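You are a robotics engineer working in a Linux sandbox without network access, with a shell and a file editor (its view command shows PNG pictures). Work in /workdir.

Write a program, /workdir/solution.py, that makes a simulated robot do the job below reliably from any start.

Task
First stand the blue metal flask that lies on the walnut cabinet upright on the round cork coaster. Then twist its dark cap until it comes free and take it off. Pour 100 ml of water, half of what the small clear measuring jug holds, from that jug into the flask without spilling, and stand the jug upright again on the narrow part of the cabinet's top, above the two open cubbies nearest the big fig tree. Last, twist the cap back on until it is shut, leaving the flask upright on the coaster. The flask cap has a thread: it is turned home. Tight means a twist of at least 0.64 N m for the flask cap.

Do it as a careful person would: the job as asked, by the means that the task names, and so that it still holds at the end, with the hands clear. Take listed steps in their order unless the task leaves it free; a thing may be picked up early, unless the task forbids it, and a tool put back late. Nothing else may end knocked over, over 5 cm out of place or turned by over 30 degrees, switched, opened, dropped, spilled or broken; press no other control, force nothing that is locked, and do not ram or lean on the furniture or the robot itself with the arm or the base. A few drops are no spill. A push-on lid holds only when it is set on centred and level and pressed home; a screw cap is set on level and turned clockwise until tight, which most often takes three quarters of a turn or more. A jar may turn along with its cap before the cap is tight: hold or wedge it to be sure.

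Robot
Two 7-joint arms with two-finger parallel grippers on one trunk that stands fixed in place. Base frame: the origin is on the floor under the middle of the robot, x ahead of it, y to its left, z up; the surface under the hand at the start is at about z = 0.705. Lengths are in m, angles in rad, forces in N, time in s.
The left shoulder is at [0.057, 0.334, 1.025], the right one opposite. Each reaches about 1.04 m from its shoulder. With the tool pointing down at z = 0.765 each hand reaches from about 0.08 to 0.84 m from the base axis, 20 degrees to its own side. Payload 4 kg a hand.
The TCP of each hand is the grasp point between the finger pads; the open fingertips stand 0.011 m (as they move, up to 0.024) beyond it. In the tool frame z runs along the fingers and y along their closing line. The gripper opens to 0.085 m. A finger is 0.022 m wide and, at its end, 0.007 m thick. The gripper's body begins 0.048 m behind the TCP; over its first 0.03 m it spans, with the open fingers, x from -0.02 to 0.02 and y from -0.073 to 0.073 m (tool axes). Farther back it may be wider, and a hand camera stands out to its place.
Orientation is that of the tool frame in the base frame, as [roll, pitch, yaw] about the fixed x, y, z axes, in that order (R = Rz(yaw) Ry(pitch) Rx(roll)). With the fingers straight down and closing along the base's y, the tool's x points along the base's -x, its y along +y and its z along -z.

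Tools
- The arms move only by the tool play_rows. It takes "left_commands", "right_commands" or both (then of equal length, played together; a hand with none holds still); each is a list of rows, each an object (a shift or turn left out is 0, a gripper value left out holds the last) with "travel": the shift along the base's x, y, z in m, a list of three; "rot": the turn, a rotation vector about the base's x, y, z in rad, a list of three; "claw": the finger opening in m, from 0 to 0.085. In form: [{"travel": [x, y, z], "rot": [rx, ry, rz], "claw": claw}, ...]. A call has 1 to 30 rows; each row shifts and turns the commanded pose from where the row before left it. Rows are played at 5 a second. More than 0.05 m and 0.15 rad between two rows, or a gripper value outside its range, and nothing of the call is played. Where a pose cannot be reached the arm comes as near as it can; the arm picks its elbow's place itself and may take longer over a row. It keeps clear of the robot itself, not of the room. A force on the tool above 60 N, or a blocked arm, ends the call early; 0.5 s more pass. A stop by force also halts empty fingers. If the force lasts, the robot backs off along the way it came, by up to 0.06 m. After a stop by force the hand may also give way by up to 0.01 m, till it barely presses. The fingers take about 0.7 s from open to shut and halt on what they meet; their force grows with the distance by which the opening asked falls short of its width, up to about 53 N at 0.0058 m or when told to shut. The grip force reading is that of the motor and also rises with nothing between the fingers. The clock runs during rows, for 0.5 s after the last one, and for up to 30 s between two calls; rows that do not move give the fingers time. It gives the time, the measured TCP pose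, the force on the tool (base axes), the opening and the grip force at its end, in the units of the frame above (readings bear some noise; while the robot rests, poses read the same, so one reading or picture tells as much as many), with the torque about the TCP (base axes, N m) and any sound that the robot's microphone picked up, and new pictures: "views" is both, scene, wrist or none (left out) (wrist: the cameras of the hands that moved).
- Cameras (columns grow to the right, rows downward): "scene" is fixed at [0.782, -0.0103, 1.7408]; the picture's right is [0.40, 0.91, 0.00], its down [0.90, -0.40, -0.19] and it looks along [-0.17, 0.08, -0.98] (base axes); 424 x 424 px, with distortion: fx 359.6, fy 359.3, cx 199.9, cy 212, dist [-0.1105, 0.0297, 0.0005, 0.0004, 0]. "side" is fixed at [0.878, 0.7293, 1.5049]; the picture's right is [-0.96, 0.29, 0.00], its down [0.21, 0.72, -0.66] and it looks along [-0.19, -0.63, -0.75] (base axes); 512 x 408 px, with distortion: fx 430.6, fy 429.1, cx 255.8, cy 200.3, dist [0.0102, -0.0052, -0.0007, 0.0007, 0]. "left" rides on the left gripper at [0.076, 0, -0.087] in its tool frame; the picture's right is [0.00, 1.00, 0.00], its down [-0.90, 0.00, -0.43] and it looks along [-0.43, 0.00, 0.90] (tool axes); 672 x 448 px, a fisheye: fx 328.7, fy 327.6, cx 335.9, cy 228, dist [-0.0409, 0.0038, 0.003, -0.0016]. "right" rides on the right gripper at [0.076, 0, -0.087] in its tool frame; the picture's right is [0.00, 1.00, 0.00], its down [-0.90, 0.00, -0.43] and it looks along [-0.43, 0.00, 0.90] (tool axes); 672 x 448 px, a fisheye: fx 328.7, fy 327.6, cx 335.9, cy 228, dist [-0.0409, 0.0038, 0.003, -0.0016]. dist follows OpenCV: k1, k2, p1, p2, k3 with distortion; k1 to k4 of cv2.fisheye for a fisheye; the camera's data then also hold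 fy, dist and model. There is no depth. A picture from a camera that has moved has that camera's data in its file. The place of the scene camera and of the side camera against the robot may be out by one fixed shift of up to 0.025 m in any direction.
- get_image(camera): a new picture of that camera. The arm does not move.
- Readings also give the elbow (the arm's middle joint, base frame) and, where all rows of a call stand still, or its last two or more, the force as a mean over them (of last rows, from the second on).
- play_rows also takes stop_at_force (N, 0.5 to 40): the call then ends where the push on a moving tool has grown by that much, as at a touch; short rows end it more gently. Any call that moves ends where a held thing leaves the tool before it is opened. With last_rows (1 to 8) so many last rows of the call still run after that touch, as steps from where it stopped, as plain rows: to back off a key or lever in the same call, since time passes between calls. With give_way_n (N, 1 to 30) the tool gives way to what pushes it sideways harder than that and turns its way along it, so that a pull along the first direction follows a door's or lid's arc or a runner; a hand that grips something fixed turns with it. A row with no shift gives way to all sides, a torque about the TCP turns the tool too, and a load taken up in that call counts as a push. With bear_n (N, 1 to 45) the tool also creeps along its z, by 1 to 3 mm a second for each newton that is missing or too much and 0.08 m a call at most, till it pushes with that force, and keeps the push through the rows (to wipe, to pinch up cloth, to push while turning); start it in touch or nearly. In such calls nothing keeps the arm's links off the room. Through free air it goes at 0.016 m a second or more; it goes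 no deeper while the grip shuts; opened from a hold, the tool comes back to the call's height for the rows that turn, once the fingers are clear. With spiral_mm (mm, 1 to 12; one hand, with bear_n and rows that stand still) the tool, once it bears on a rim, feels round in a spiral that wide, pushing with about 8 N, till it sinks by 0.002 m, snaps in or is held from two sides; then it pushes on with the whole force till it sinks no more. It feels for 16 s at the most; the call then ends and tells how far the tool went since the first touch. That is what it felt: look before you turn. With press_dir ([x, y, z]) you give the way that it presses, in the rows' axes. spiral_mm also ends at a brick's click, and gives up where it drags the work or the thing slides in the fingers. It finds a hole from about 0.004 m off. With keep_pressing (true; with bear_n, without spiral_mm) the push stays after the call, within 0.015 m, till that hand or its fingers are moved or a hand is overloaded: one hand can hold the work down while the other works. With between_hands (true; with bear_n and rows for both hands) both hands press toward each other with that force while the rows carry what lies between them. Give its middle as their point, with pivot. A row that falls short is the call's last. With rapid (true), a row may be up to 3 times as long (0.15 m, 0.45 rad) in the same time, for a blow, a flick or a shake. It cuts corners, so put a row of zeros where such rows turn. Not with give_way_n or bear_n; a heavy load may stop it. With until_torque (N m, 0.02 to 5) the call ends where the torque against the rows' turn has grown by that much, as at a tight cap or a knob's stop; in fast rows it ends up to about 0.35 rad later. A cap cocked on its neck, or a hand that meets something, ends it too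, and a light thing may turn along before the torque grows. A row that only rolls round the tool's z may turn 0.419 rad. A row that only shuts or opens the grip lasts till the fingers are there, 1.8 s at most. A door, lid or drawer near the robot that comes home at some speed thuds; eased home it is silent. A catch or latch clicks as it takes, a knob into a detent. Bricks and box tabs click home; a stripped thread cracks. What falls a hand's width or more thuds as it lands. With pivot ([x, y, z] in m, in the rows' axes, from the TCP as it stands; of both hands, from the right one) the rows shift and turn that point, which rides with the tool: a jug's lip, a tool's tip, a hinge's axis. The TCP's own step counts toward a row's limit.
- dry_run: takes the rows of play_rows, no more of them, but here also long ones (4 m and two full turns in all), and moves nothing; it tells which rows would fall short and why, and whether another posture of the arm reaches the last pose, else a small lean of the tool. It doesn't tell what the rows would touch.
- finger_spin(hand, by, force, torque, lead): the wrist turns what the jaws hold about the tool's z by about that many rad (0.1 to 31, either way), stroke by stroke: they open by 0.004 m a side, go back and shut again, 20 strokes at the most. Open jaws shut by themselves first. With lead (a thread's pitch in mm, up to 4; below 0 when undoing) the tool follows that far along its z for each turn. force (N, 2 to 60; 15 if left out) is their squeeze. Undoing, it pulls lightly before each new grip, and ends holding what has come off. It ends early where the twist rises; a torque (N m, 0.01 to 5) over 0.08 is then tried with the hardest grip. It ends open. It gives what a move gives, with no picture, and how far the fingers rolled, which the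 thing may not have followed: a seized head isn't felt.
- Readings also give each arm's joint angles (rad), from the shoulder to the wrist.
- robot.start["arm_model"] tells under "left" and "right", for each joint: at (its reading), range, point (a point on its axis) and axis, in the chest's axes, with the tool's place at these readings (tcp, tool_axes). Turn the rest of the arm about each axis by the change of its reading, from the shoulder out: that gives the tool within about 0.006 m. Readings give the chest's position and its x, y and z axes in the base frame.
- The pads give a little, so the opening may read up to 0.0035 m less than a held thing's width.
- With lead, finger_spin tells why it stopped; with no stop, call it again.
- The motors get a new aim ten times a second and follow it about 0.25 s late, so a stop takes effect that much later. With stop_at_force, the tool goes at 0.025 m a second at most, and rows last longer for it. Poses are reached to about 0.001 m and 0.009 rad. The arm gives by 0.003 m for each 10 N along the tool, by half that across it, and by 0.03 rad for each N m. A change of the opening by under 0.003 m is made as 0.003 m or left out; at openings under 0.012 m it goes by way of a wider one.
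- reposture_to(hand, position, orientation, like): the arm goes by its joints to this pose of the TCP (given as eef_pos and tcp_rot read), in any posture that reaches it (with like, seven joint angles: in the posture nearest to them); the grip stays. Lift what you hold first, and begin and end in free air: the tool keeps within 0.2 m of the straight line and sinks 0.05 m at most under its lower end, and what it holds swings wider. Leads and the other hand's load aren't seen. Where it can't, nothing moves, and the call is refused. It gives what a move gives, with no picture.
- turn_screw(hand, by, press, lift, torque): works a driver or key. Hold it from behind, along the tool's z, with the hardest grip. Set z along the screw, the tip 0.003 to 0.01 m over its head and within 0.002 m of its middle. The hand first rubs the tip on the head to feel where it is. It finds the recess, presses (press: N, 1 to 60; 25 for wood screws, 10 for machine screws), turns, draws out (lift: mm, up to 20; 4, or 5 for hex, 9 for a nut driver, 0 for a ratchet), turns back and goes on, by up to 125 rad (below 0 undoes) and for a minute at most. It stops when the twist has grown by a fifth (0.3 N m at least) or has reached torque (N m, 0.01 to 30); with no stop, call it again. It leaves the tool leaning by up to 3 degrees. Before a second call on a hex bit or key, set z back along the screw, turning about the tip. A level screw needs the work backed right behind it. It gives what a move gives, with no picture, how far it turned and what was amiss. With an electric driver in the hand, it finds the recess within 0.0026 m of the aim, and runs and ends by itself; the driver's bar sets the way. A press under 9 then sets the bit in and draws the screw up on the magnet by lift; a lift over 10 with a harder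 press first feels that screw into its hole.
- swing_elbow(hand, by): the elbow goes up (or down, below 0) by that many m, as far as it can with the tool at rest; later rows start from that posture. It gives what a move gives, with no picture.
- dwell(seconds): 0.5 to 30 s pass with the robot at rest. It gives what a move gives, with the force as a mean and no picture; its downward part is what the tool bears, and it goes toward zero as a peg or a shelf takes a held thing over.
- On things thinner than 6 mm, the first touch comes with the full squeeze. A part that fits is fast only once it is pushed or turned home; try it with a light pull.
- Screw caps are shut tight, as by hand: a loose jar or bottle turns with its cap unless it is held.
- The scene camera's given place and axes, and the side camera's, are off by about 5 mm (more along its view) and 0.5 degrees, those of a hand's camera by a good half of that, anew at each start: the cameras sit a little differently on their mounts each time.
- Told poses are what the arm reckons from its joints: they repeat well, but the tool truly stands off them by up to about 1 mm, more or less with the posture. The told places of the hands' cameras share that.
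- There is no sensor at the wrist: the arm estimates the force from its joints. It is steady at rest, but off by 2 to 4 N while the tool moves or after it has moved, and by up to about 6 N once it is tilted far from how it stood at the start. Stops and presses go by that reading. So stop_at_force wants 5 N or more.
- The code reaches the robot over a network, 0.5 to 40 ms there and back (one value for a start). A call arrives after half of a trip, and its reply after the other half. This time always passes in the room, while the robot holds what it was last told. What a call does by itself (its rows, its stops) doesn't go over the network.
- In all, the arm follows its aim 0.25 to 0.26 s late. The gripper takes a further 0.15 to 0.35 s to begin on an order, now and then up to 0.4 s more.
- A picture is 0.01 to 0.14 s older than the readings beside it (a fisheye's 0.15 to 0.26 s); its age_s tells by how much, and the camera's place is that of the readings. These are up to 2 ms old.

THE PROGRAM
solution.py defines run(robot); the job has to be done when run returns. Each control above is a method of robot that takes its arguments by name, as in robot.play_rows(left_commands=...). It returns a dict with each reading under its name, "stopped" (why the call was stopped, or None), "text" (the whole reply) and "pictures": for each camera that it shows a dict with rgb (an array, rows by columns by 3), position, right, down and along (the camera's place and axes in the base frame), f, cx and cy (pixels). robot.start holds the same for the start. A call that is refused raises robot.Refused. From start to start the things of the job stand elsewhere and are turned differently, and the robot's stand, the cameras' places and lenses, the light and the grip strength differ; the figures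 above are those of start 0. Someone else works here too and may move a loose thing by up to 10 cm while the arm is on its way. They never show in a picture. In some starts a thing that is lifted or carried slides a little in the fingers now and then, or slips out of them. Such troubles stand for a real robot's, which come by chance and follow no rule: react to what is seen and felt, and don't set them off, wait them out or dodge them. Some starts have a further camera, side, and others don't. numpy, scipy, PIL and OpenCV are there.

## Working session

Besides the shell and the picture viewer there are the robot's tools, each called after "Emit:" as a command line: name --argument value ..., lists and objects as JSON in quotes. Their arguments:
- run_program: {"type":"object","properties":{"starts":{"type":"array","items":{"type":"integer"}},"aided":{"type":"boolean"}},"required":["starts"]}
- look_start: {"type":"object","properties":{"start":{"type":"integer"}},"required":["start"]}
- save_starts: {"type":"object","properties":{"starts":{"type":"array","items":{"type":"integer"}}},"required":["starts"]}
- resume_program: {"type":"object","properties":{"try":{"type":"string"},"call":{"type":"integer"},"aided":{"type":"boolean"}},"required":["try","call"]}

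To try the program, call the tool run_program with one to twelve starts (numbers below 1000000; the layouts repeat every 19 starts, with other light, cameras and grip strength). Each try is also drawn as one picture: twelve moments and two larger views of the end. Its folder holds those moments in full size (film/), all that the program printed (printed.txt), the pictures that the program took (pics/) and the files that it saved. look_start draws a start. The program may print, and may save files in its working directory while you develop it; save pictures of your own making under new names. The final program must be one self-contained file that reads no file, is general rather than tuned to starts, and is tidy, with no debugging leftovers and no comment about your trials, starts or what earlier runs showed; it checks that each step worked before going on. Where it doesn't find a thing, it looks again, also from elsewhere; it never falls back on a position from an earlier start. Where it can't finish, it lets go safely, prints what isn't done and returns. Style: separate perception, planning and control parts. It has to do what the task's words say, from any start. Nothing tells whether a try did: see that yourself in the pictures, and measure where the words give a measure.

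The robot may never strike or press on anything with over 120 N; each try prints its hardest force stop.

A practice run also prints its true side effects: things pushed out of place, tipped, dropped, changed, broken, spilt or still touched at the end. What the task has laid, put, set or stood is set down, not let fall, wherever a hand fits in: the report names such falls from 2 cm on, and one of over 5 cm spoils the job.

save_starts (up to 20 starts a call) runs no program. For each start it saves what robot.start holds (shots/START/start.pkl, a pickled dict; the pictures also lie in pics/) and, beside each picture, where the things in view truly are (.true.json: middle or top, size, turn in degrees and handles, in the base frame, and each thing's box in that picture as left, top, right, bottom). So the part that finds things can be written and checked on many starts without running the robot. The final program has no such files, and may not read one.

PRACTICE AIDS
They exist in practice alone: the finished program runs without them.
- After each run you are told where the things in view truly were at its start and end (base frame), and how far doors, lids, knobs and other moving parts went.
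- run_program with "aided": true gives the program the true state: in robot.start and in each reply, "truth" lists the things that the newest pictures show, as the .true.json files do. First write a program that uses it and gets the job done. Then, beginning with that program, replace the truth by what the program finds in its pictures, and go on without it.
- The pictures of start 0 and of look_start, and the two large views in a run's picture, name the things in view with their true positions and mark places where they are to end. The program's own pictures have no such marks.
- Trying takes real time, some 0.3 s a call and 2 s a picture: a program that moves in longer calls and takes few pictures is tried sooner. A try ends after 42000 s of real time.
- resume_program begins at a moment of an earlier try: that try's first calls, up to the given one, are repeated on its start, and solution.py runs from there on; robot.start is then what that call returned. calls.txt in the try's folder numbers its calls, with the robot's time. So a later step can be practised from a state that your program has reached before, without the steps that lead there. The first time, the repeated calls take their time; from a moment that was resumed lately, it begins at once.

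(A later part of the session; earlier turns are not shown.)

```bash
cd /workdir && ls && wc -l src/* && ls runs | tail -30
```

```text
__pycache__
build.sh
crop.py
dev
lst.py
mont.py
pics
runs
shots
solution.py
src
src_bak10
src_bak11
src_bak6
src_bak7
src_bak8
src_bak9
start0
tile.py
v
    13 src/00_head.py
   240 src/10_geometry.py
   166 src/20_views.py
   189 src/22_shapes.py
   254 src/25_eyes.py
   286 src/30_plan.py
   307 src/35_moves.py
   178 src/40_control.py
   215 src/45_crew.py
   454 src/50_job.py
  2302 total
022_start67
022_start68
022_start69
022_start72
022_start74
022_start76
023_start21
023_start39
023_start42
023_start51
023_start56
023_start62
023_start66
023_start68
023_start69
023_start77
023_start78
023_start79
024_start42
024_start62
024_start68
024_start82
024_start83
024_start84
024_start85
024_start86
024_start88
024_start90
024_start92
024_start95
```

```bash
cd /workdir && cat src/50_job*
```

```text
# ----------------------------------------------------------------------------------------------
# The job
# ----------------------------------------------------------------------------------------------

POUR_ML, LEEWAY_ML, GAUGE_ML = 100.0, 12.0, 8.0
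LEAD, THREAD = 0.004 / (2 * np.pi), rad(450)
TIGHT_NM = 1.1


class Job(Crew):
    """The steps of the job. The worker holds the flask and pours; the twister sees to the cap."""

    STEPS, TROUBLES = 45, 12

    def __init__(self, robot):
        super().__init__(robot)
        self.worker = self.twister = None
        self.shared = self.shut = False
        self.filled, self.poured, self.pourings = None, 0.0, 0
        self.unscrewed = 0.0

    def run(self):
        troubles, upset = 0, False
        for _ in range(self.STEPS):
            try:
                step = self.survey if self.world is None else self.recover if upset else self.next_step()
                if step is None:
                    break
                step()
                upset = False
            except Trouble as trouble:
                print(f"Trouble: {trouble}.")
                troubles, upset = troubles + 1, True
                if troubles == self.TROUBLES:
                    break

    def next_step(self):
        """What is to be done next, as things stand now."""
        self.glance()
        if self.filled is None:
            return self.measure_fill
        if not self.shared:
            return self.share_out
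        if not self.on_coaster():
            return self.stand_flask
        if not self.has_water():
            return self.open_flask if self.world.capped else self.pour
        if not self.jug_is_away():
            return self.move_jug_away
        return None if self.shut else self.shut_flask

    def on_coaster(self):
        flask = self.world.flask
        return flask is not None and not lies(flask) and span(flask[:3, 3], self.world.seat) < 0.013

    def has_water(self):
        return self.poured > POUR_ML - LEEWAY_ML or self.pourings > 2

    def jug_is_away(self):
        return self.world.jug is not None and self.world.cabinet.margin(self.world.jug[:3, 3], True) > JUG_RIM_R

    def undone(self):
        seen = self.world is not None and self.world.coaster is not None
        done = {"stand the flask on the coaster": seen and self.on_coaster(),
                "take off its cap": seen and (self.pourings or not self.world.capped),
                "pour 100 ml into it": abs(self.poured - POUR_ML) < LEEWAY_ML,
                "stand the jug on the narrow top": self.pourings and self.jug_is_away(),
                "shut the flask again": self.shut}
        return [part for part, is_done in done.items() if not is_done]

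    def clear_hands(self):
        """Sets down what the hands hold and takes them away from the things."""
        arms = sorted(self.arms.values(), key=lambda arm: arm is self.worker)
        with contextlib.suppress(Trouble):
            self.unload(arms[0])
        for arm in arms[::-1]:
            self.unload(arm)
        for arm in arms:
            self.stand_by(arm)

    def recover(self):
        self.clear_hands()
        for thing in ("flask", "jug"):
            self.find(thing, *self.arms.values())
        self.sees("scene", "coaster")
        if self.world.cap is None and not lies(self.world.flask) and self.unscrewed > THREAD / 2:
            self.world.capped = self.eyes.capped(self.world, HANDS)
        for thing in ("jug", "flask"):
            self.look_closely(thing)
        self.shared = False
        if not self.world.capped:
            self.bring_cap_back()

    def wind_down(self):
        for _ in range(2):
            with contextlib.suppress(Trouble):
                if self.world is not None and self.world.coaster is not None:
                    self.clear_hands()
                break
        if self.undone():
            print(f"Not done: {'; '.join(self.undone())}.")

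    # Survey, and who does what

    def survey(self):
        cabinet = self.eyes.cabinet()
        if cabinet is None:
            for arm in self.arms.values():
                arm.move([shifted(arm.aim, (-0.05, 0.0, 0.04))], FREE)
            raise Trouble("the cabinet is not to be seen")
        self.world = World(cabinet)
        try:
            for thing in [thing for thing in ("coaster", "flask", "jug") if not self.sees("scene", thing)]:
                self.search(thing)
            for thing in ("jug", "flask"):
                self.look_closely(thing)
            self.eyes.refine(self.world)
        except Trouble:
            self.world = None
            raise

    def twist_plans(self, world, worker, elsewhere=True):
        """Ways for one hand to hold the flask, on the coaster if possible, that let the other get at the cap."""
        holding, chain = Planner(worker.chain, world), self.partner(worker).chain
        stations = [None]
        if elsewhere:
            spots = holding.free_spots("flask", 0.07)
            awkward = np.maximum(*(np.abs(span(spots, c.shoulder) - 0.7) for c in (worker.chain, chain)))
            stations += list(spots[np.argsort(awkward)[:8]])
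        for station in stations:
            plans = []
            for hold in best_routes(worker.chain, holding.holds(station), near=worker.q, enough=5):
                bodies = arm_bodies(worker.chain, hold.postures[-1], hold.grip.width)
                twisting = Planner(chain, world.but(flask=hold.goal), bodies)
                twists = best_routes(chain, twisting.twists(CAP_GRIPS), enough=4)
                takes = twisting.cap_takes(twist.grip for twist in twists)
                if twists and (world.cap is None or best_routes(chain, takes, enough=1)):
                    hold.score += twists[0].score
                    plans.append(hold)
            if plans:
                return ranked(plans)
        return []

    def share_out(self):
        """Picks the worker, and moves the jug first if it is in the way or out of the worker's reach."""
        stood = self.world.but(flask=standing(self.world.seat), capped=True, cap=None)
        middle = (self.world.seat + self.world.jug[:3, 3]) / 2
        arms = sorted(self.nearest(middle), key=lambda arm: arm is not self.worker)
        for elsewhere, worker in itertools.product((False, True), arms):
            self.worker, self.twister, self.shared = worker, self.partner(worker), True
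            pourer = Planner(worker.chain, stood.but(capped=False))
            if self.twist_plans(stood, worker, elsewhere):
                if self.has_water() or best(pourer.pours(), 1) or best(pourer.stagings(pourer), 1):
                    return
            for arm in [] if self.has_water() else arms:
                for move in itertools.islice(Planner(arm.chain, self.world).stagings(pourer), 3):
                    if self.twist_plans(stood.but(jug=move.goal), worker, elsewhere):
                        return self.stage_jug(arm, pourer)
        self.shared = False
        raise Trouble("the things are out of reach")

    def stage_jug(self, arm, pourer):
        """Stands the jug where the worker can take it by the handle and pour."""
        route = self.take(arm, "jug", lambda: ranked(self.planner(arm).stagings(pourer), 3))
        self.carry(arm, [route.goal], "a better place for the jug")
        self.find("jug", arm)

    # The flask

    def stand_flask(self):
        plans = {arm: best(Planner(arm.chain, self.world).flask_moves()) for arm in self.arms.values()}
        able = [arm for arm in plans if plans[arm]]
        if not able:
            raise Trouble("the flask is out of reach")
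        arm = max(able, key=lambda arm: plans[arm].score + 0.5 * (arm is self.twister))
        self.stand_by(self.partner(arm))
        self.take(arm, "flask", lambda: ranked(self.planner(arm).flask_moves()))
        if lies(arm.held):
            route = self.onward(arm, self.planner(arm).stand_ups(arm.grip, arm.held), "the coaster")
            arm.move([key for leg in route.legs[:2] for key in leg.keys[1:]], LOADED)
        self.onto_coaster(arm)

    def onto_coaster(self, arm):
        self.glance()
        self.sees(self.partner(arm).hand, "coaster")
        self.carry(arm, [self.world.seat], "the coaster")
        self.find("flask", arm)
        self.sees(arm.hand, "coaster")

    def hold_flask(self):
        """The worker grips the flask, and takes it to where the twister can work if that is not the coaster."""
        worker = self.worker
        self.stand_by(self.twister)
        route = self.take(worker, "flask", lambda: self.twist_plans(self.world, worker))
        if len(route.legs) > 1:
            self.carry(worker, [route.goal], "a place that both hands reach", leave=False)
        self.world.flask = settled("flask", worker.held, self.world)

    def leave_flask(self):
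        """The twister makes way, and the worker lets go of the flask on the coaster."""
        self.stand_by(self.twister)
        if span(self.world.flask[:3, 3], self.world.seat) > COASTER_R:
            self.world.flask = None
            self.onto_coaster(self.worker)
        else:
            self.worker.let_go()
            self.find("flask", self.worker)

    # The cap

    def twist_routes(self, grips):
        """The worker never stands quite as it was planned, and may use up some of the margin."""
        planner = self.planner(self.twister)
        planner.bodies = planner.bodies - [0, 0, 0, 0.008]
        return best_routes(self.twister.chain, planner.twists(grips), near=self.twister.q)

    def reach_cap_on_flask(self):
        """Brings the twister's fingers about the cap; gives the flask's foot and the yaws of the strokes."""
        twister = self.twister
        route = self.travel_to(twister, self.twist_routes(CAP_GRIPS), "the cap")
        twister.claw(FULL_OPEN)
        self.sees(twister.hand, "flask")
        foot = self.world.flask[:3, 3]
        twister.enter(route.grip, cap_seat(standing(foot + self.cap_rise(), route.yaws[0])) @ route.grip.tool)
        return foot, route.yaws

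    def cap_rise(self):
        return LEAD * np.clip(self.unscrewed, 0, THREAD) * UP

    def grip_cap(self):
        if not self.twister.close():
            raise Trouble("the cap is not on the flask")

    def cap_is_loose(self):
        """Pulls the cap a little, and sees whether the flask in the other hand comes along."""
        twister, rest, apart = self.twister, self.twister.aim, self.twister.pose[2, 3] - self.worker.pose[2, 3]
        twister.go([shifted(rest, 0.008 * UP)], CREEP)
        if twister.pose[2, 3] - self.worker.pose[2, 3] - apart > 0.0058:
            return True
        twister.go([rest], CREEP)
        return False

    def unscrew(self, foot, yaws):
        """Turns the cap, stroke by stroke, until it comes free, and stands it on the top."""
        twister, (low, high) = self.twister, yaws
        for _ in range(int(3 * THREAD / (high - low))):
            self.grip_cap()
            twister.swing(foot + self.cap_rise(), (low, high), LEAD * (high - low), 0.13)
            self.unscrewed += high - low
            if self.unscrewed > 0.6 * THREAD and self.cap_is_loose():
                break
            twister.release()
            twister.swing(foot + self.cap_rise(), (high, low), 0.0, 0.14)
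        else:
            raise Trouble("the cap does not come off")
        self.world.capped, self.unscrewed, twister.taken_from = False, THREAD, None
        self.take_cap_away(foot, (high, low))

    def cap_over(self, foot, height, yaw):
        """The twister's pose that holds the cap this high over its seat."""
        return cap_seat(standing(foot + height * UP, yaw)) @ self.twister.grip.tool

    def take_cap_away(self, foot, yaws):
        """Lifts the cap, makes sure that it hangs clear of the neck, and stands it on the top."""
        twister = self.twister
        twister.move([self.cap_over(foot, 0.05, yaws[0])], NEAR)
        twister.swing(foot + 0.05 * UP, yaws, 0.0, 0.14)
        self.track(twister)
        twister.move([self.cap_over(foot, 0.05, yaws[1])], NEAR)
        twister.move([shifted(twister.aim, -0.10 * level(yaws[1]))], LOADED)
        routes = best_routes(twister.chain, self.planner(twister).cap_puts(twister.grip), near=twister.q)
        self.set_down(twister, self.travel_to(twister, routes, "a place for the cap").goal)
        twister.let_go()
        self.find("cap", twister)

    def bring_cap_back(self):
        """Moves a cap that has strayed to a spot that is handy for the twister, if a hand can get at it."""
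        with contextlib.suppress(Trouble):
            self.find("cap", *self.arms.values())
        spots = self.planner(self.twister).cap_spots()
        if self.world.cap is None or span(self.world.cap[:3, 3], spots[0]) < 0.1:
            return
        for arm in (self.twister, self.worker):
            if best(self.planner(arm).cap_moves(spots), 1):
                self.take(arm, "cap", lambda: ranked(self.planner(arm).cap_moves(spots), 4))
                self.carry(arm, spots, "a place for the cap")
                return self.find("cap", arm)

    def open_flask(self):
        self.hold_flask()
        self.unscrew(*self.reach_cap_on_flask())
        self.leave_flask()

    def fetch_cap(self):
        """Takes the cap from the top to beside the flask's neck; gives the yaws of the strokes."""
        twister = self.twister
        grips = [route.grip for route in self.twist_routes(CAP_GRIPS)]
        grips = sorted(set(grips), key=grips.index)
        for _ in range(4):
            self.take(twister, "cap",
                      lambda: best_routes(twister.chain, self.planner(twister).cap_takes(grips), near=twister.q))
            twister.move([shifted(twister.aim, 0.1 * UP)], LEVEL)
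            self.track(twister)
            if not twister.grip.has_slid:
                break
            self.unload(twister)
        else:
            raise Trouble("the cap keeps sliding in the fingers")
        routes = [route.reversed() for route in self.twist_routes([twister.grip])]
        return self.travel_to(twister, routes, "the flask").yaws

    def set_cap_on(self, foot, yaws):
        """Lowers the cap over the neck, feeling for it if it meets the rim; tells whether it sits on the thread."""
        twister, (low, high) = self.twister, yaws

        def sits():
            return twister.held[2, 3] < cap_seat(standing(foot + self.cap_rise()))[2, 3] + 0.007
        self.track(twister)
        twister.move([self.cap_over(foot, 0.05, low)], LEVEL)
        twister.swing(foot + 0.05 * UP, (low, high), 0.0, 0.14)
        self.track(twister)
        if twister.grip.has_slid:
            return False
        twister.move([self.cap_over(foot, 0.03, high)], NEAR)
        twister.lower(self.cap_over(foot, LEAD * THREAD - 0.003, high), 8)
        if not sits():
            twister.feel_for_hole()
        return sits()

    def screw(self, foot, yaws):
        """Turns the cap, which the twister holds at the end of a stroke, until two strokes in a row stop."""
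        twister, (low, high), stops = self.twister, yaws, 0
        while stops < 2:
            if self.unscrewed < -2 * THREAD:
                raise Trouble("the cap does not get tight")
            limit = TIGHT_NM if self.unscrewed > -0.3 * THREAD else 0.75 * TIGHT_NM
            start = foot + self.cap_rise() - 0.001 * UP
            drop = LEAD * np.clip(self.unscrewed, 0, high - low)
            stopped = twister.swing(start, (high, low), -drop, 0.08, until_torque=limit)
            yaw = high - wrap(high - bearing(twister.held[:3, 0]))
            self.unscrewed -= high - yaw
            stops = (stops + 1 if high - yaw < rad(25) else 1) if stopped else 0
            twister.release()
            twister.swing(foot + self.cap_rise(), (yaw, high if stops < 2 else low), 0.0, 0.14)
            if stops < 2:
                self.grip_cap()

    def shut_flask(self):
        twister = self.twister
        if not self.world.capped:
            self.find("cap")
        self.hold_flask()
        if self.world.capped:
            foot, yaws = self.reach_cap_on_flask()
            twister.swing(foot + self.cap_rise(), yaws, 0.0, 0.14)
            self.grip_cap()
        for attempt in itertools.count():
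            if self.world.capped:
                self.screw(foot, yaws)
                if self.unscrewed < 0.5 * THREAD:
                    break
                print("The cap got stiff too soon and is taken off again.")
                self.unscrew(foot, yaws)
            if attempt == 4:
                raise Trouble("the cap does not go on")
            yaws = self.fetch_cap()
            self.sees(twister.hand, "flask")
            foot = self.world.flask[:3, 3]
            self.world.capped = self.set_cap_on(foot, yaws)
            if not self.world.capped:
                self.take_cap_away(foot, yaws[::-1])
        self.shut = True
        twister.let_go()
        self.leave_flask()

    # The water

    def measure_fill(self):
        """The jug is said to hold twice the amount to pour; a clearly different reading overrules that."""
        self.filled = 2 * POUR_ML
        seen = self.gauge()
        if seen and abs(seen - self.filled) > GAUGE_ML:
            self.filled = seen

    def pour(self):
        worker, twister = self.worker, self.twister
        if not best(self.planner(worker).pours(), 1):
            return self.stage_jug(worker, self.planner(worker))
        self.take(worker, "jug", lambda: ranked(self.planner(worker).pours(), 24))
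        self.lift(worker)
        route = self.onward(worker, self.planner(worker).tilts(worker.grip, worker.held), "pour")
        swept = arm_bodies(worker.chain, route.postures[::3], FULL_OPEN, worker.grip)
        target = apply(self.world.flask, MOUTH_H * UP) - 0.03 * level(route.azimuth)
        self.look_at(twister, target, (0.28, 0.34, 0.42, 0.52), (50, 40, 60, 30), rad(35), swept)
        self.watch_flask()
        worker.move(route.legs[0].keys[1:], LEVEL)
        self.tip(route.azimuth)
        self.put_jug_away(worker)

    def watch_flask(self):
        before = self.world.flask
        if not self.sees(self.twister.hand, "flask"):
            self.sees("scene", "flask")
        if differs(before, self.world.flask, 0.012, 0.5):
            raise Trouble("the flask is no longer where it was")

    def tip(self, azimuth):
        """Tips the jug till it keeps no more than it is to keep, waits for the stream to end, and rights it."""
        worker = self.worker

        def keys(*tilts):
            return [pouring_pose(self.world.flask, azimuth, tilt) @ worker.grip.tool for tilt in tilts]
        to_keep = self.filled - POUR_ML
        steepest, brim = tilt_keeping(to_keep), tilt_keeping(self.filled - self.poured) - rad(4)
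        self.track(worker)
        worker.move(keys(0, rad(20), rad(40), POUR_READY), LEVEL)
        try:
            self.watch_flask()
            self.track(worker)
            worker.move(keys(POUR_READY), NEAR)
            self.pourings += 1
            rows = paced([worker.aim, *keys(brim)], LEVEL) + paced(keys(brim, steepest), POURING)
            if worker.play(rows):
                raise Trouble("the jug met something while it poured")
            worker.move(keys(steepest), POURING)
            worker.wait(2.5)
            self.poured, self.eyes.water = POUR_ML, height_of(to_keep)
        finally:
            if worker.grip:
                worker.go(keys(POUR_READY, rad(40), rad(20), 0), LEVEL)

    def put_jug_away(self, arm):
        def leaves_room(route):
            return self.twist_plans(self.world.but(jug=route.goal), self.worker, False)
        self.carry(arm, self.planner(arm).jug_spots(), "the narrow top", enough=20, suits=leaves_room)
        self.find("jug", arm)
        left = self.gauge()
        if left:
            self.poured = self.filled - left

    def move_jug_away(self):
        for arm in self.nearest(self.world.jug[:3, 3]):
            if best(self.planner(arm).jug_moves(), 1):
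                self.take(arm, "jug", lambda: ranked(self.planner(arm).jug_moves(), 4))
                return self.put_jug_away(arm)
        raise Trouble("the jug is out of reach")


def run(robot):
    job = Job(robot)
    try:
        job.run()
    finally:
        job.wind_down()
```

```bash
cd /workdir && cat src/45_crew* src/40_control*
```

```text
# ----------------------------------------------------------------------------------------------
# Control: both arms with their eyes
# ----------------------------------------------------------------------------------------------

class Crew:
    """Moving about, looking for things, taking them and setting them down."""

    def __init__(self, robot):
        self.arms = {}
        self.arms.update({hand: Arm(robot, hand, self.arms) for hand in HANDS})
        self.eyes, self.world = Eyes(robot, self.arms), None

    def partner(self, arm):
        return self.arms[other(arm.hand)]

    def nearest(self, point):
        return sorted(self.arms.values(), key=lambda arm: span(arm.chain.shoulder, point))

    def planner(self, arm, past_partner=False):
        """Plans leave out the other arm, which makes way, unless it is at work or they are to go past it."""
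        partner = self.partner(arm)
        if not past_partner and not partner.engaged:
            return Planner(arm.chain, self.world)
        bodies = arm_bodies(partner.chain, partner.q, partner.opening, partner.grip if self.hangs(partner) else None)
        return Planner(arm.chain, self.world, bodies)

    def hangs(self, arm):
        """Whether the hand holds something that nothing else bears."""
        thing = arm.grip and arm.grip.thing
        return bool(thing) and getattr(self.world, thing) is None and not (thing == "cap" and self.world.capped)

    # Moving about

    def make_way(self, arm, route):
        """Sends the other arm aside if this arm's route comes near it; False if it finds no way."""
        partner = self.partner(arm)
        swept = arm_bodies(arm.chain, route.postures[::3], FULL_OPEN, route.legs[-1].load)
        own = arm_bodies(partner.chain, partner.q, partner.opening)
        gaps = np.linalg.norm(own[:, None, :3] - swept[:, :3], axis=2) - own[:, 3:] - swept[:, 3]
        return bool(partner.engaged) or gaps.min() > 0.06 or self.stand_by(partner, swept)

    def travel(self, arm, routes, make_way=True):
        """Goes to the start of the first of these routes to which there is a way; None if there is none."""
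        for route in routes:
            if make_way and not self.make_way(arm, route):
                continue
            way = self.planner(arm, True).transit(arm.q, arm.aim, route, arm.opening, arm.grip)
            if way:
                (out, postures, back), pace = way, LOADED if arm.grip else FREE
                arm.move(out, pace)
                with contextlib.suppress(Refusal):
                    if postures:
                        arm.reposture(postures, back[0])
                        arm.move(back, pace)
                    return route
        return None

    def travel_to(self, arm, routes, what):
        route = self.travel(arm, routes)
        if route is None:
            raise Trouble(f"the {arm.hand} hand finds no way to {what}")
        return route

    def onward(self, arm, routes, what, enough=6, suits=lambda route: True):
        """The best of these routes from the posture that the arm is in, if possible one that suits."""
        routes = best_routes(arm.chain, routes, arm.q, enough=enough)
        for route in itertools.chain(filter(suits, routes), routes):
            if self.make_way(arm, route):
                return route
        raise Trouble(f"the {arm.hand} hand finds no way to {what}")

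    def look_at(self, arm, target, distances, dips, outward=0.0, keep_off=None):
        planner = self.planner(arm, True)
        if keep_off is not None:
            planner.bodies = np.concatenate([planner.bodies, keep_off + [0, 0, 0, 0.05]])
        looks = itertools.chain(*(planner.looks(target, d, dips, outward, arm.opening) for d in distances))
        return self.travel(arm, best_routes(arm.chain, looks, near=arm.q, enough=10), False) is not None

    def stand_by(self, arm, keep_off=None):
        """Takes a hand out of the way, to where its camera sees the coaster and what stands on it."""
        distances = max(0.5, span(self.world.seat, arm.chain.shoulder) - 0.5) + np.array([0, 0.12, 0.25, 0.4])
        return any(self.look_at(arm, self.world.seat, distances, (48, 38, 58, 28), rad(outward), keep_off)
                   for outward in (45, 70, 20))

    # Looking

    def sees(self, camera, thing, anywhere=False):
        """Looks for a thing with one camera. From afar, only a clear change of its place is taken over."""
        found, known = self.eyes.locate(thing, self.world, camera, anywhere), getattr(self.world, thing)
        if found is None:
            return False
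        doubt = 0.025 if camera == "scene" else 0.012 * (self.eyes.distance(camera, found) > 0.48)
        if known is None or not doubt or differs(found, known, doubt, 14 * doubt):
            setattr(self.world, thing, found)
        return True

    def glance(self):
        """Checks from above that what was left on the top is still in its place."""
        for thing in ("flask", "jug", "cap"):
            if getattr(self.world, thing) is not None:
                self.sees("scene", thing)
        if self.world.flask is None or span(self.world.flask[:3, 3], self.world.seat) > 0.03:
            self.sees("scene", "coaster")

    def find(self, thing, *arms):
        """Looks for a thing from where these hands and the scene camera are, and then from elsewhere."""
        if not any(self.sees(camera, thing) for camera in (*(arm.hand for arm in arms), "scene")):
            self.search(thing)

    def look_closely(self, thing):
        """Measures a thing, and the coaster with it, from close by."""
        middle = apply(getattr(self.world, thing), 0.09 * UP)
        for arm in self.nearest(middle):
            if self.look_at(arm, middle, (0.30, 0.38, 0.46), (65, 55, 45)):
                self.find(thing, arm)
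                self.sees(arm.hand, "coaster")
                return

    def search(self, thing):
        """Goes round with a free hand's camera: to where the thing was last seen, then over the whole top."""
        known, cabinet = getattr(self.world, thing), self.world.cabinet
        targets = [cabinet.point(*spot) for spot in ((0, -0.2), (0, 0.12), (-0.3, -0.45))]
        for target in targets if known is None else [known[:3, 3], *targets]:
            for arm in self.nearest(target):
                if not arm.engaged and self.look_at(arm, target + 0.05 * UP, (0.42, 0.55, 0.7), (60, 45, 35)):
                    if self.sees(arm.hand, thing, True) or self.sees("scene", thing, True):
                        return
        raise Trouble(f"the {thing} is not to be seen")

    def gauge(self):
        """The water (ml) in the standing jug, once two low looks through its wall agree on it; else None."""
        readings = []
        for outward in rad([0, 30, -30, 50]):
            middle = apply(self.world.jug, 0.04 * UP)
            arms = self.nearest(middle)
            arm = next((arm for arm in arms if self.look_at(arm, middle, (0.23, 0.29), (24, 19), outward)), None)
            seen = arm and self.sees(arm.hand, "jug") and self.eyes.gauge(self.world, arm.hand)
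            if seen:
                earlier = min(readings, key=lambda reading: abs(reading - seen), default=np.inf)
                if abs(earlier - seen) < 6:
                    return (earlier + seen) / 2
                readings.append(seen)
        return None

    def track(self, arm):
        """Measures how the held thing sits in the fingers."""
        seen = self.eyes.track(arm.grip.thing, self.world, arm, HANDS if arm.grip.thing == "jug" else [arm.hand])
        if seen is not None:
            arm.grip = arm.grip.slid_to(inverse(seen) @ arm.pose)

    # Taking and setting down

    def take(self, arm, thing, plan):
        """Goes to a thing, looks whether it is still there, and grips it; plan() offers the routes."""
        for attempt in range(5):
            route, planned = self.travel_to(arm, plan(), f"the {thing}"), getattr(self.world, thing)
            arm.claw(route.grip.opening)
            if not self.sees(arm.hand, thing) and attempt < 2:
                self.search(thing)
                continue
            place = getattr(self.world, thing)
            if differs(planned, place, 0.015, rad(10)):
                self.glance()
                continue
            arm.enter(route.grip, place @ inverse(planned) @ route.legs[0].keys[-1])
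            if arm.close():
                setattr(self.world, thing, None)
                arm.taken_from = arm.held
                return route
            arm.let_go()
        raise Trouble(f"the {thing} could not be gripped")

    def lift(self, arm):
        """Raises the held thing off the top, a little away from the wall, and sees how it hangs."""
        if arm.held[2, 3] < TOP_Z + 0.02:
            arm.move([shifted(arm.aim, 0.03 * UP - 0.005 * self.world.cabinet.back)], NEAR)
        self.track(arm)

    def set_down(self, arm, goal):
        """Lowers the held thing, which hangs over its goal, until it is borne there; the hand keeps hold.

        A stop higher up than expected is believed only when it comes again on a new try.
        """
        thing = arm.grip.thing
        self.track(arm)
        for leeway in (0.008, 0.04, 0.04):
            arm.move([shifted(goal @ arm.grip.tool, 0.035 * UP)], NEAR)
            arm.lower(shifted(goal @ arm.grip.tool, -0.002 * UP), 10)
            self.track(arm)
            if abs(lean(arm.held) - lean(goal)) < rad(4) and arm.held[2, 3] < goal[2, 3] + leeway:
                setattr(self.world, thing, settled(thing, arm.held, self.world))
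                return
        raise Trouble(f"the {thing} does not come to stand")

    def carry(self, arm, goals, what, leave=True, **choice):
        """Takes the held thing to one of these goals and stands it there."""
        self.lift(arm)
        route = self.onward(arm, self.planner(arm).puts(arm.grip, arm.held, goals, leave), what, **choice)
        arm.move(route.legs[0].keys[1:-1], LEVEL)
        self.set_down(arm, route.goal)
        if leave:
            arm.let_go()

    def unload(self, arm):
        """Frees a hand; what hangs in it is stood where it came from, or else on a free spot."""
        if self.hangs(arm) and arm.held[2, 3] < TOP_Z + 0.25:
            with contextlib.suppress(Trouble):
                arm.move([shifted(arm.aim, 0.04 * UP)], NEAR)
        if self.hangs(arm):
            thing = arm.grip.thing
            spots = sorted(self.planner(arm).free_spots(thing, 0.07), key=lambda spot: span(spot, arm.pose[:3, 3]))
            sources = [] if arm.taken_from is None else [arm.taken_from]
            self.carry(arm, sources + spots[:30], f"a place for the {thing}")
        elif arm.engaged:
            arm.let_go()
# ----------------------------------------------------------------------------------------------
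# Control: moving the arms and checking that they got there
# ----------------------------------------------------------------------------------------------

class Trouble(Exception):
    """A step did not work."""


class Refusal(Trouble):
    """The robot would not make a move; nothing has moved."""


# Paces: the largest shift (m) and turn (rad) of one row.
FREE, LOADED, LEVEL, NEAR = (0.045, 0.14), (0.03, 0.12), (0.02, 0.08), (0.012, 0.06)
CREEP, POURING = (0.003, 0.03), (0.005, 0.011)


def paced(keys, pace):
    """Poses for rows through the keys, easing in and out of each bend."""
    poses, run = [], [keys[0]]
    for A, B, C in zip(keys, keys[1:], [*keys[2:], None]):
        run.append(B)
        if C is None or np.linalg.norm(B[:3, 3] - A[:3, 3] - (C[:3, 3] - B[:3, 3])) > 0.005:
            ends = np.cumsum([0] + [max(np.divide(gap(*pair), pace)) + 1e-9 for pair in zip(run, run[1:])])
            if ends[-1] > 0.02:
                weights = np.minimum(1, 0.4 * (1 + np.arange(int(np.ceil(ends[-1] + 1.6)))))
                weights = np.minimum(weights, weights[::-1])
                for s in np.cumsum(weights) / weights.sum() * ends[-1]:
                    i = min(np.searchsorted(ends, s), len(ends) - 1) - 1
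                    poses.extend(between(run[i], run[i + 1], [(s - ends[i]) / (ends[i + 1] - ends[i])]))
            run = [B]
    return poses


class Arm:
    """One arm: its readings, the pose it was last told, and what it holds.

    engaged is the grip by which the fingers stand about a thing; grip is set only while they hold it.
    """

    def __init__(self, robot, hand, arms):
        self.robot, self.hand, self.arms = robot, hand, arms
        self.chain, self.calls = Chain(robot.start, hand), 0
        self.read(robot.start)
        self.aim, self.grip, self.engaged, self.taken_from = self.pose, None, None, None

    def read(self, reply):
        def reading(name):
            return np.array(reply[f"{self.hand}_{name}"], float)
        self.pose = pose(reading("eef_pos"), Rotation.from_euler("xyz", reading("tcp_rot")).as_matrix())
        self.q, self.opening = reading("joint angles"), float(reading("opening"))

    def call(self, control, **arguments):
        """Tells why the robot stopped, if it did; both arms then aim at where they are."""
        try:
            reply = getattr(self.robot, control)(**arguments)
        except self.robot.Refused as refusal:
            raise Refusal(f"the {self.hand} arm refused {control}: {refusal}") from refusal
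        self.calls += 1
        for arm in self.arms.values():
            arm.read(reply)
            if reply["stopped"]:
                arm.aim = arm.pose
        return reply["stopped"]

    @property
    def held(self):
        """Pose of the held thing."""
        return self.pose @ inverse(self.grip.tool)

    def misses(self, grip):
        """Whether the fingers have shut further than the thing would let them."""
        return self.opening < 0.6 * grip.width - 0.002

    def play(self, poses, **options):
        """One row to each pose; tells why the robot stopped, if it did."""
        poses = densify([self.aim, *poses], 0.049, 0.148)[1:]
        for k in range(0, len(poses), 30):
            part = [self.aim, *poses[k:k + 30]]
            rows = [{"travel": (B[:3, 3] - A[:3, 3]).tolist(), "rot": rotation_between(A, B).tolist()}
                    for A, B in zip(part, part[1:])]
            stopped = self.call("play_rows", **{self.hand + "_commands": rows}, **options)
            self.aim = self.pose if stopped else part[-1]
            if self.grip and self.misses(self.grip):
                thing, self.grip = self.grip.thing, None
                raise Trouble(f"the {thing} slipped out of the {self.hand} hand")
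            if stopped:
                return stopped
        return None

    def go(self, keys, pace, **options):
        return self.play(paced([self.aim, *keys], pace), **options)

    def check_arrival(self, distance, angle):
        if differs(self.pose, self.aim, distance, angle):
            self.go([self.pose], NEAR)
            self.aim = self.pose
            raise Trouble(f"the {self.hand} hand did not get where it should")

    def move(self, keys, pace):
        """Goes through the keys and makes sure of the last."""
        stopped = self.go(keys, pace)
        if stopped:
            raise Trouble(f"the {self.hand} hand was {stopped}")
        self.check_arrival(0.015, 0.08)
        if differs(self.pose, keys[-1], 0.0018, 0.02):
            self.aim = self.pose
            self.go(keys[-1:], NEAR)

    def lower(self, T, force):
        """Creeps down to T unless something bears the hand up first; a stop counts once it is felt twice."""
        stop = np.inf
        while self.go([T], CREEP, stop_at_force=force) and stop - self.pose[2, 3] > 0.003:
            stop = self.pose[2, 3]
            if stop - T[2, 3] < 0.006:
                break

    def feel_for_hole(self):
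        """Presses down lightly and circles until the held thing sinks."""
        self.play([self.aim] * 3, bear_n=10, spiral_mm=6, press_dir=(-UP).tolist())
        self.aim = self.pose

    def reposture(self, stops, goal):
        """Goes by the joints through these postures, in pieces short enough to keep to the checked path."""
        ahead = [q for a, b in zip(stops, stops[1:]) for q in np.linspace(a, b, 2 + int(np.abs(b - a).max() / 1.6))[1:]]
        while ahead:
            T = self.chain.forward(ahead[0][None])[0][0] if len(ahead) > 1 else goal
            try:
                stopped = self.call("reposture_to", hand=self.hand, position=T[:3, 3].tolist(), like=ahead[0].tolist(),
                                    orientation=Rotation.from_matrix(T[:3, :3]).as_euler("xyz").tolist())
            except Refusal:
                if np.abs(ahead[0] - self.q).max() < 0.4:
                    raise
                ahead.insert(0, (ahead[0] + self.q) / 2)
                continue
            self.aim = self.pose if stopped else T
            if stopped:
                raise Trouble(f"the {self.hand} arm was {stopped}")
            ahead.pop(0)

    def claw(self, opening):
        if abs(opening - self.opening) > 0.002:
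            self.call("play_rows", **{self.hand + "_commands": [{"claw": opening}]})

    def enter(self, grip, T):
        """Brings the open fingers about a thing."""
        self.engaged = grip
        self.move([grip.before(T), T], NEAR)

    def close(self):
        """Shuts the fingers; True if they hold something of the right width."""
        self.claw(0.0)
        holds = self.opening < self.engaged.width + 0.007 and not self.misses(self.engaged)
        self.grip = self.engaged if holds else None
        return holds

    def release(self):
        self.grip = None
        self.claw(self.engaged.opening)

    def let_go(self):
        """Opens the fingers and draws them back."""
        self.release()
        grip, self.engaged = self.engaged, None
        self.move([grip.before(self.aim)], NEAR)

    def wait(self, seconds):
        self.call("dwell", seconds=seconds)

    def swing(self, foot, yaws, rise, step, **options):
        """Turns the hand about the axis of a flask with its foot here, from one yaw to another, rising on the way."""
        count = max(2, int(np.ceil(abs(yaws[1] - yaws[0]) / step)))
        tool = (self.grip or self.engaged).tool
        poses = [cap_seat(standing(foot + f * rise * UP, yaws[0] + f * (yaws[1] - yaws[0]))) @ tool
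                 for f in np.arange(1, count + 1) / count]
        stopped = self.play(poses, **options)
        self.check_arrival(0.015, 0.25)
        return stopped
```

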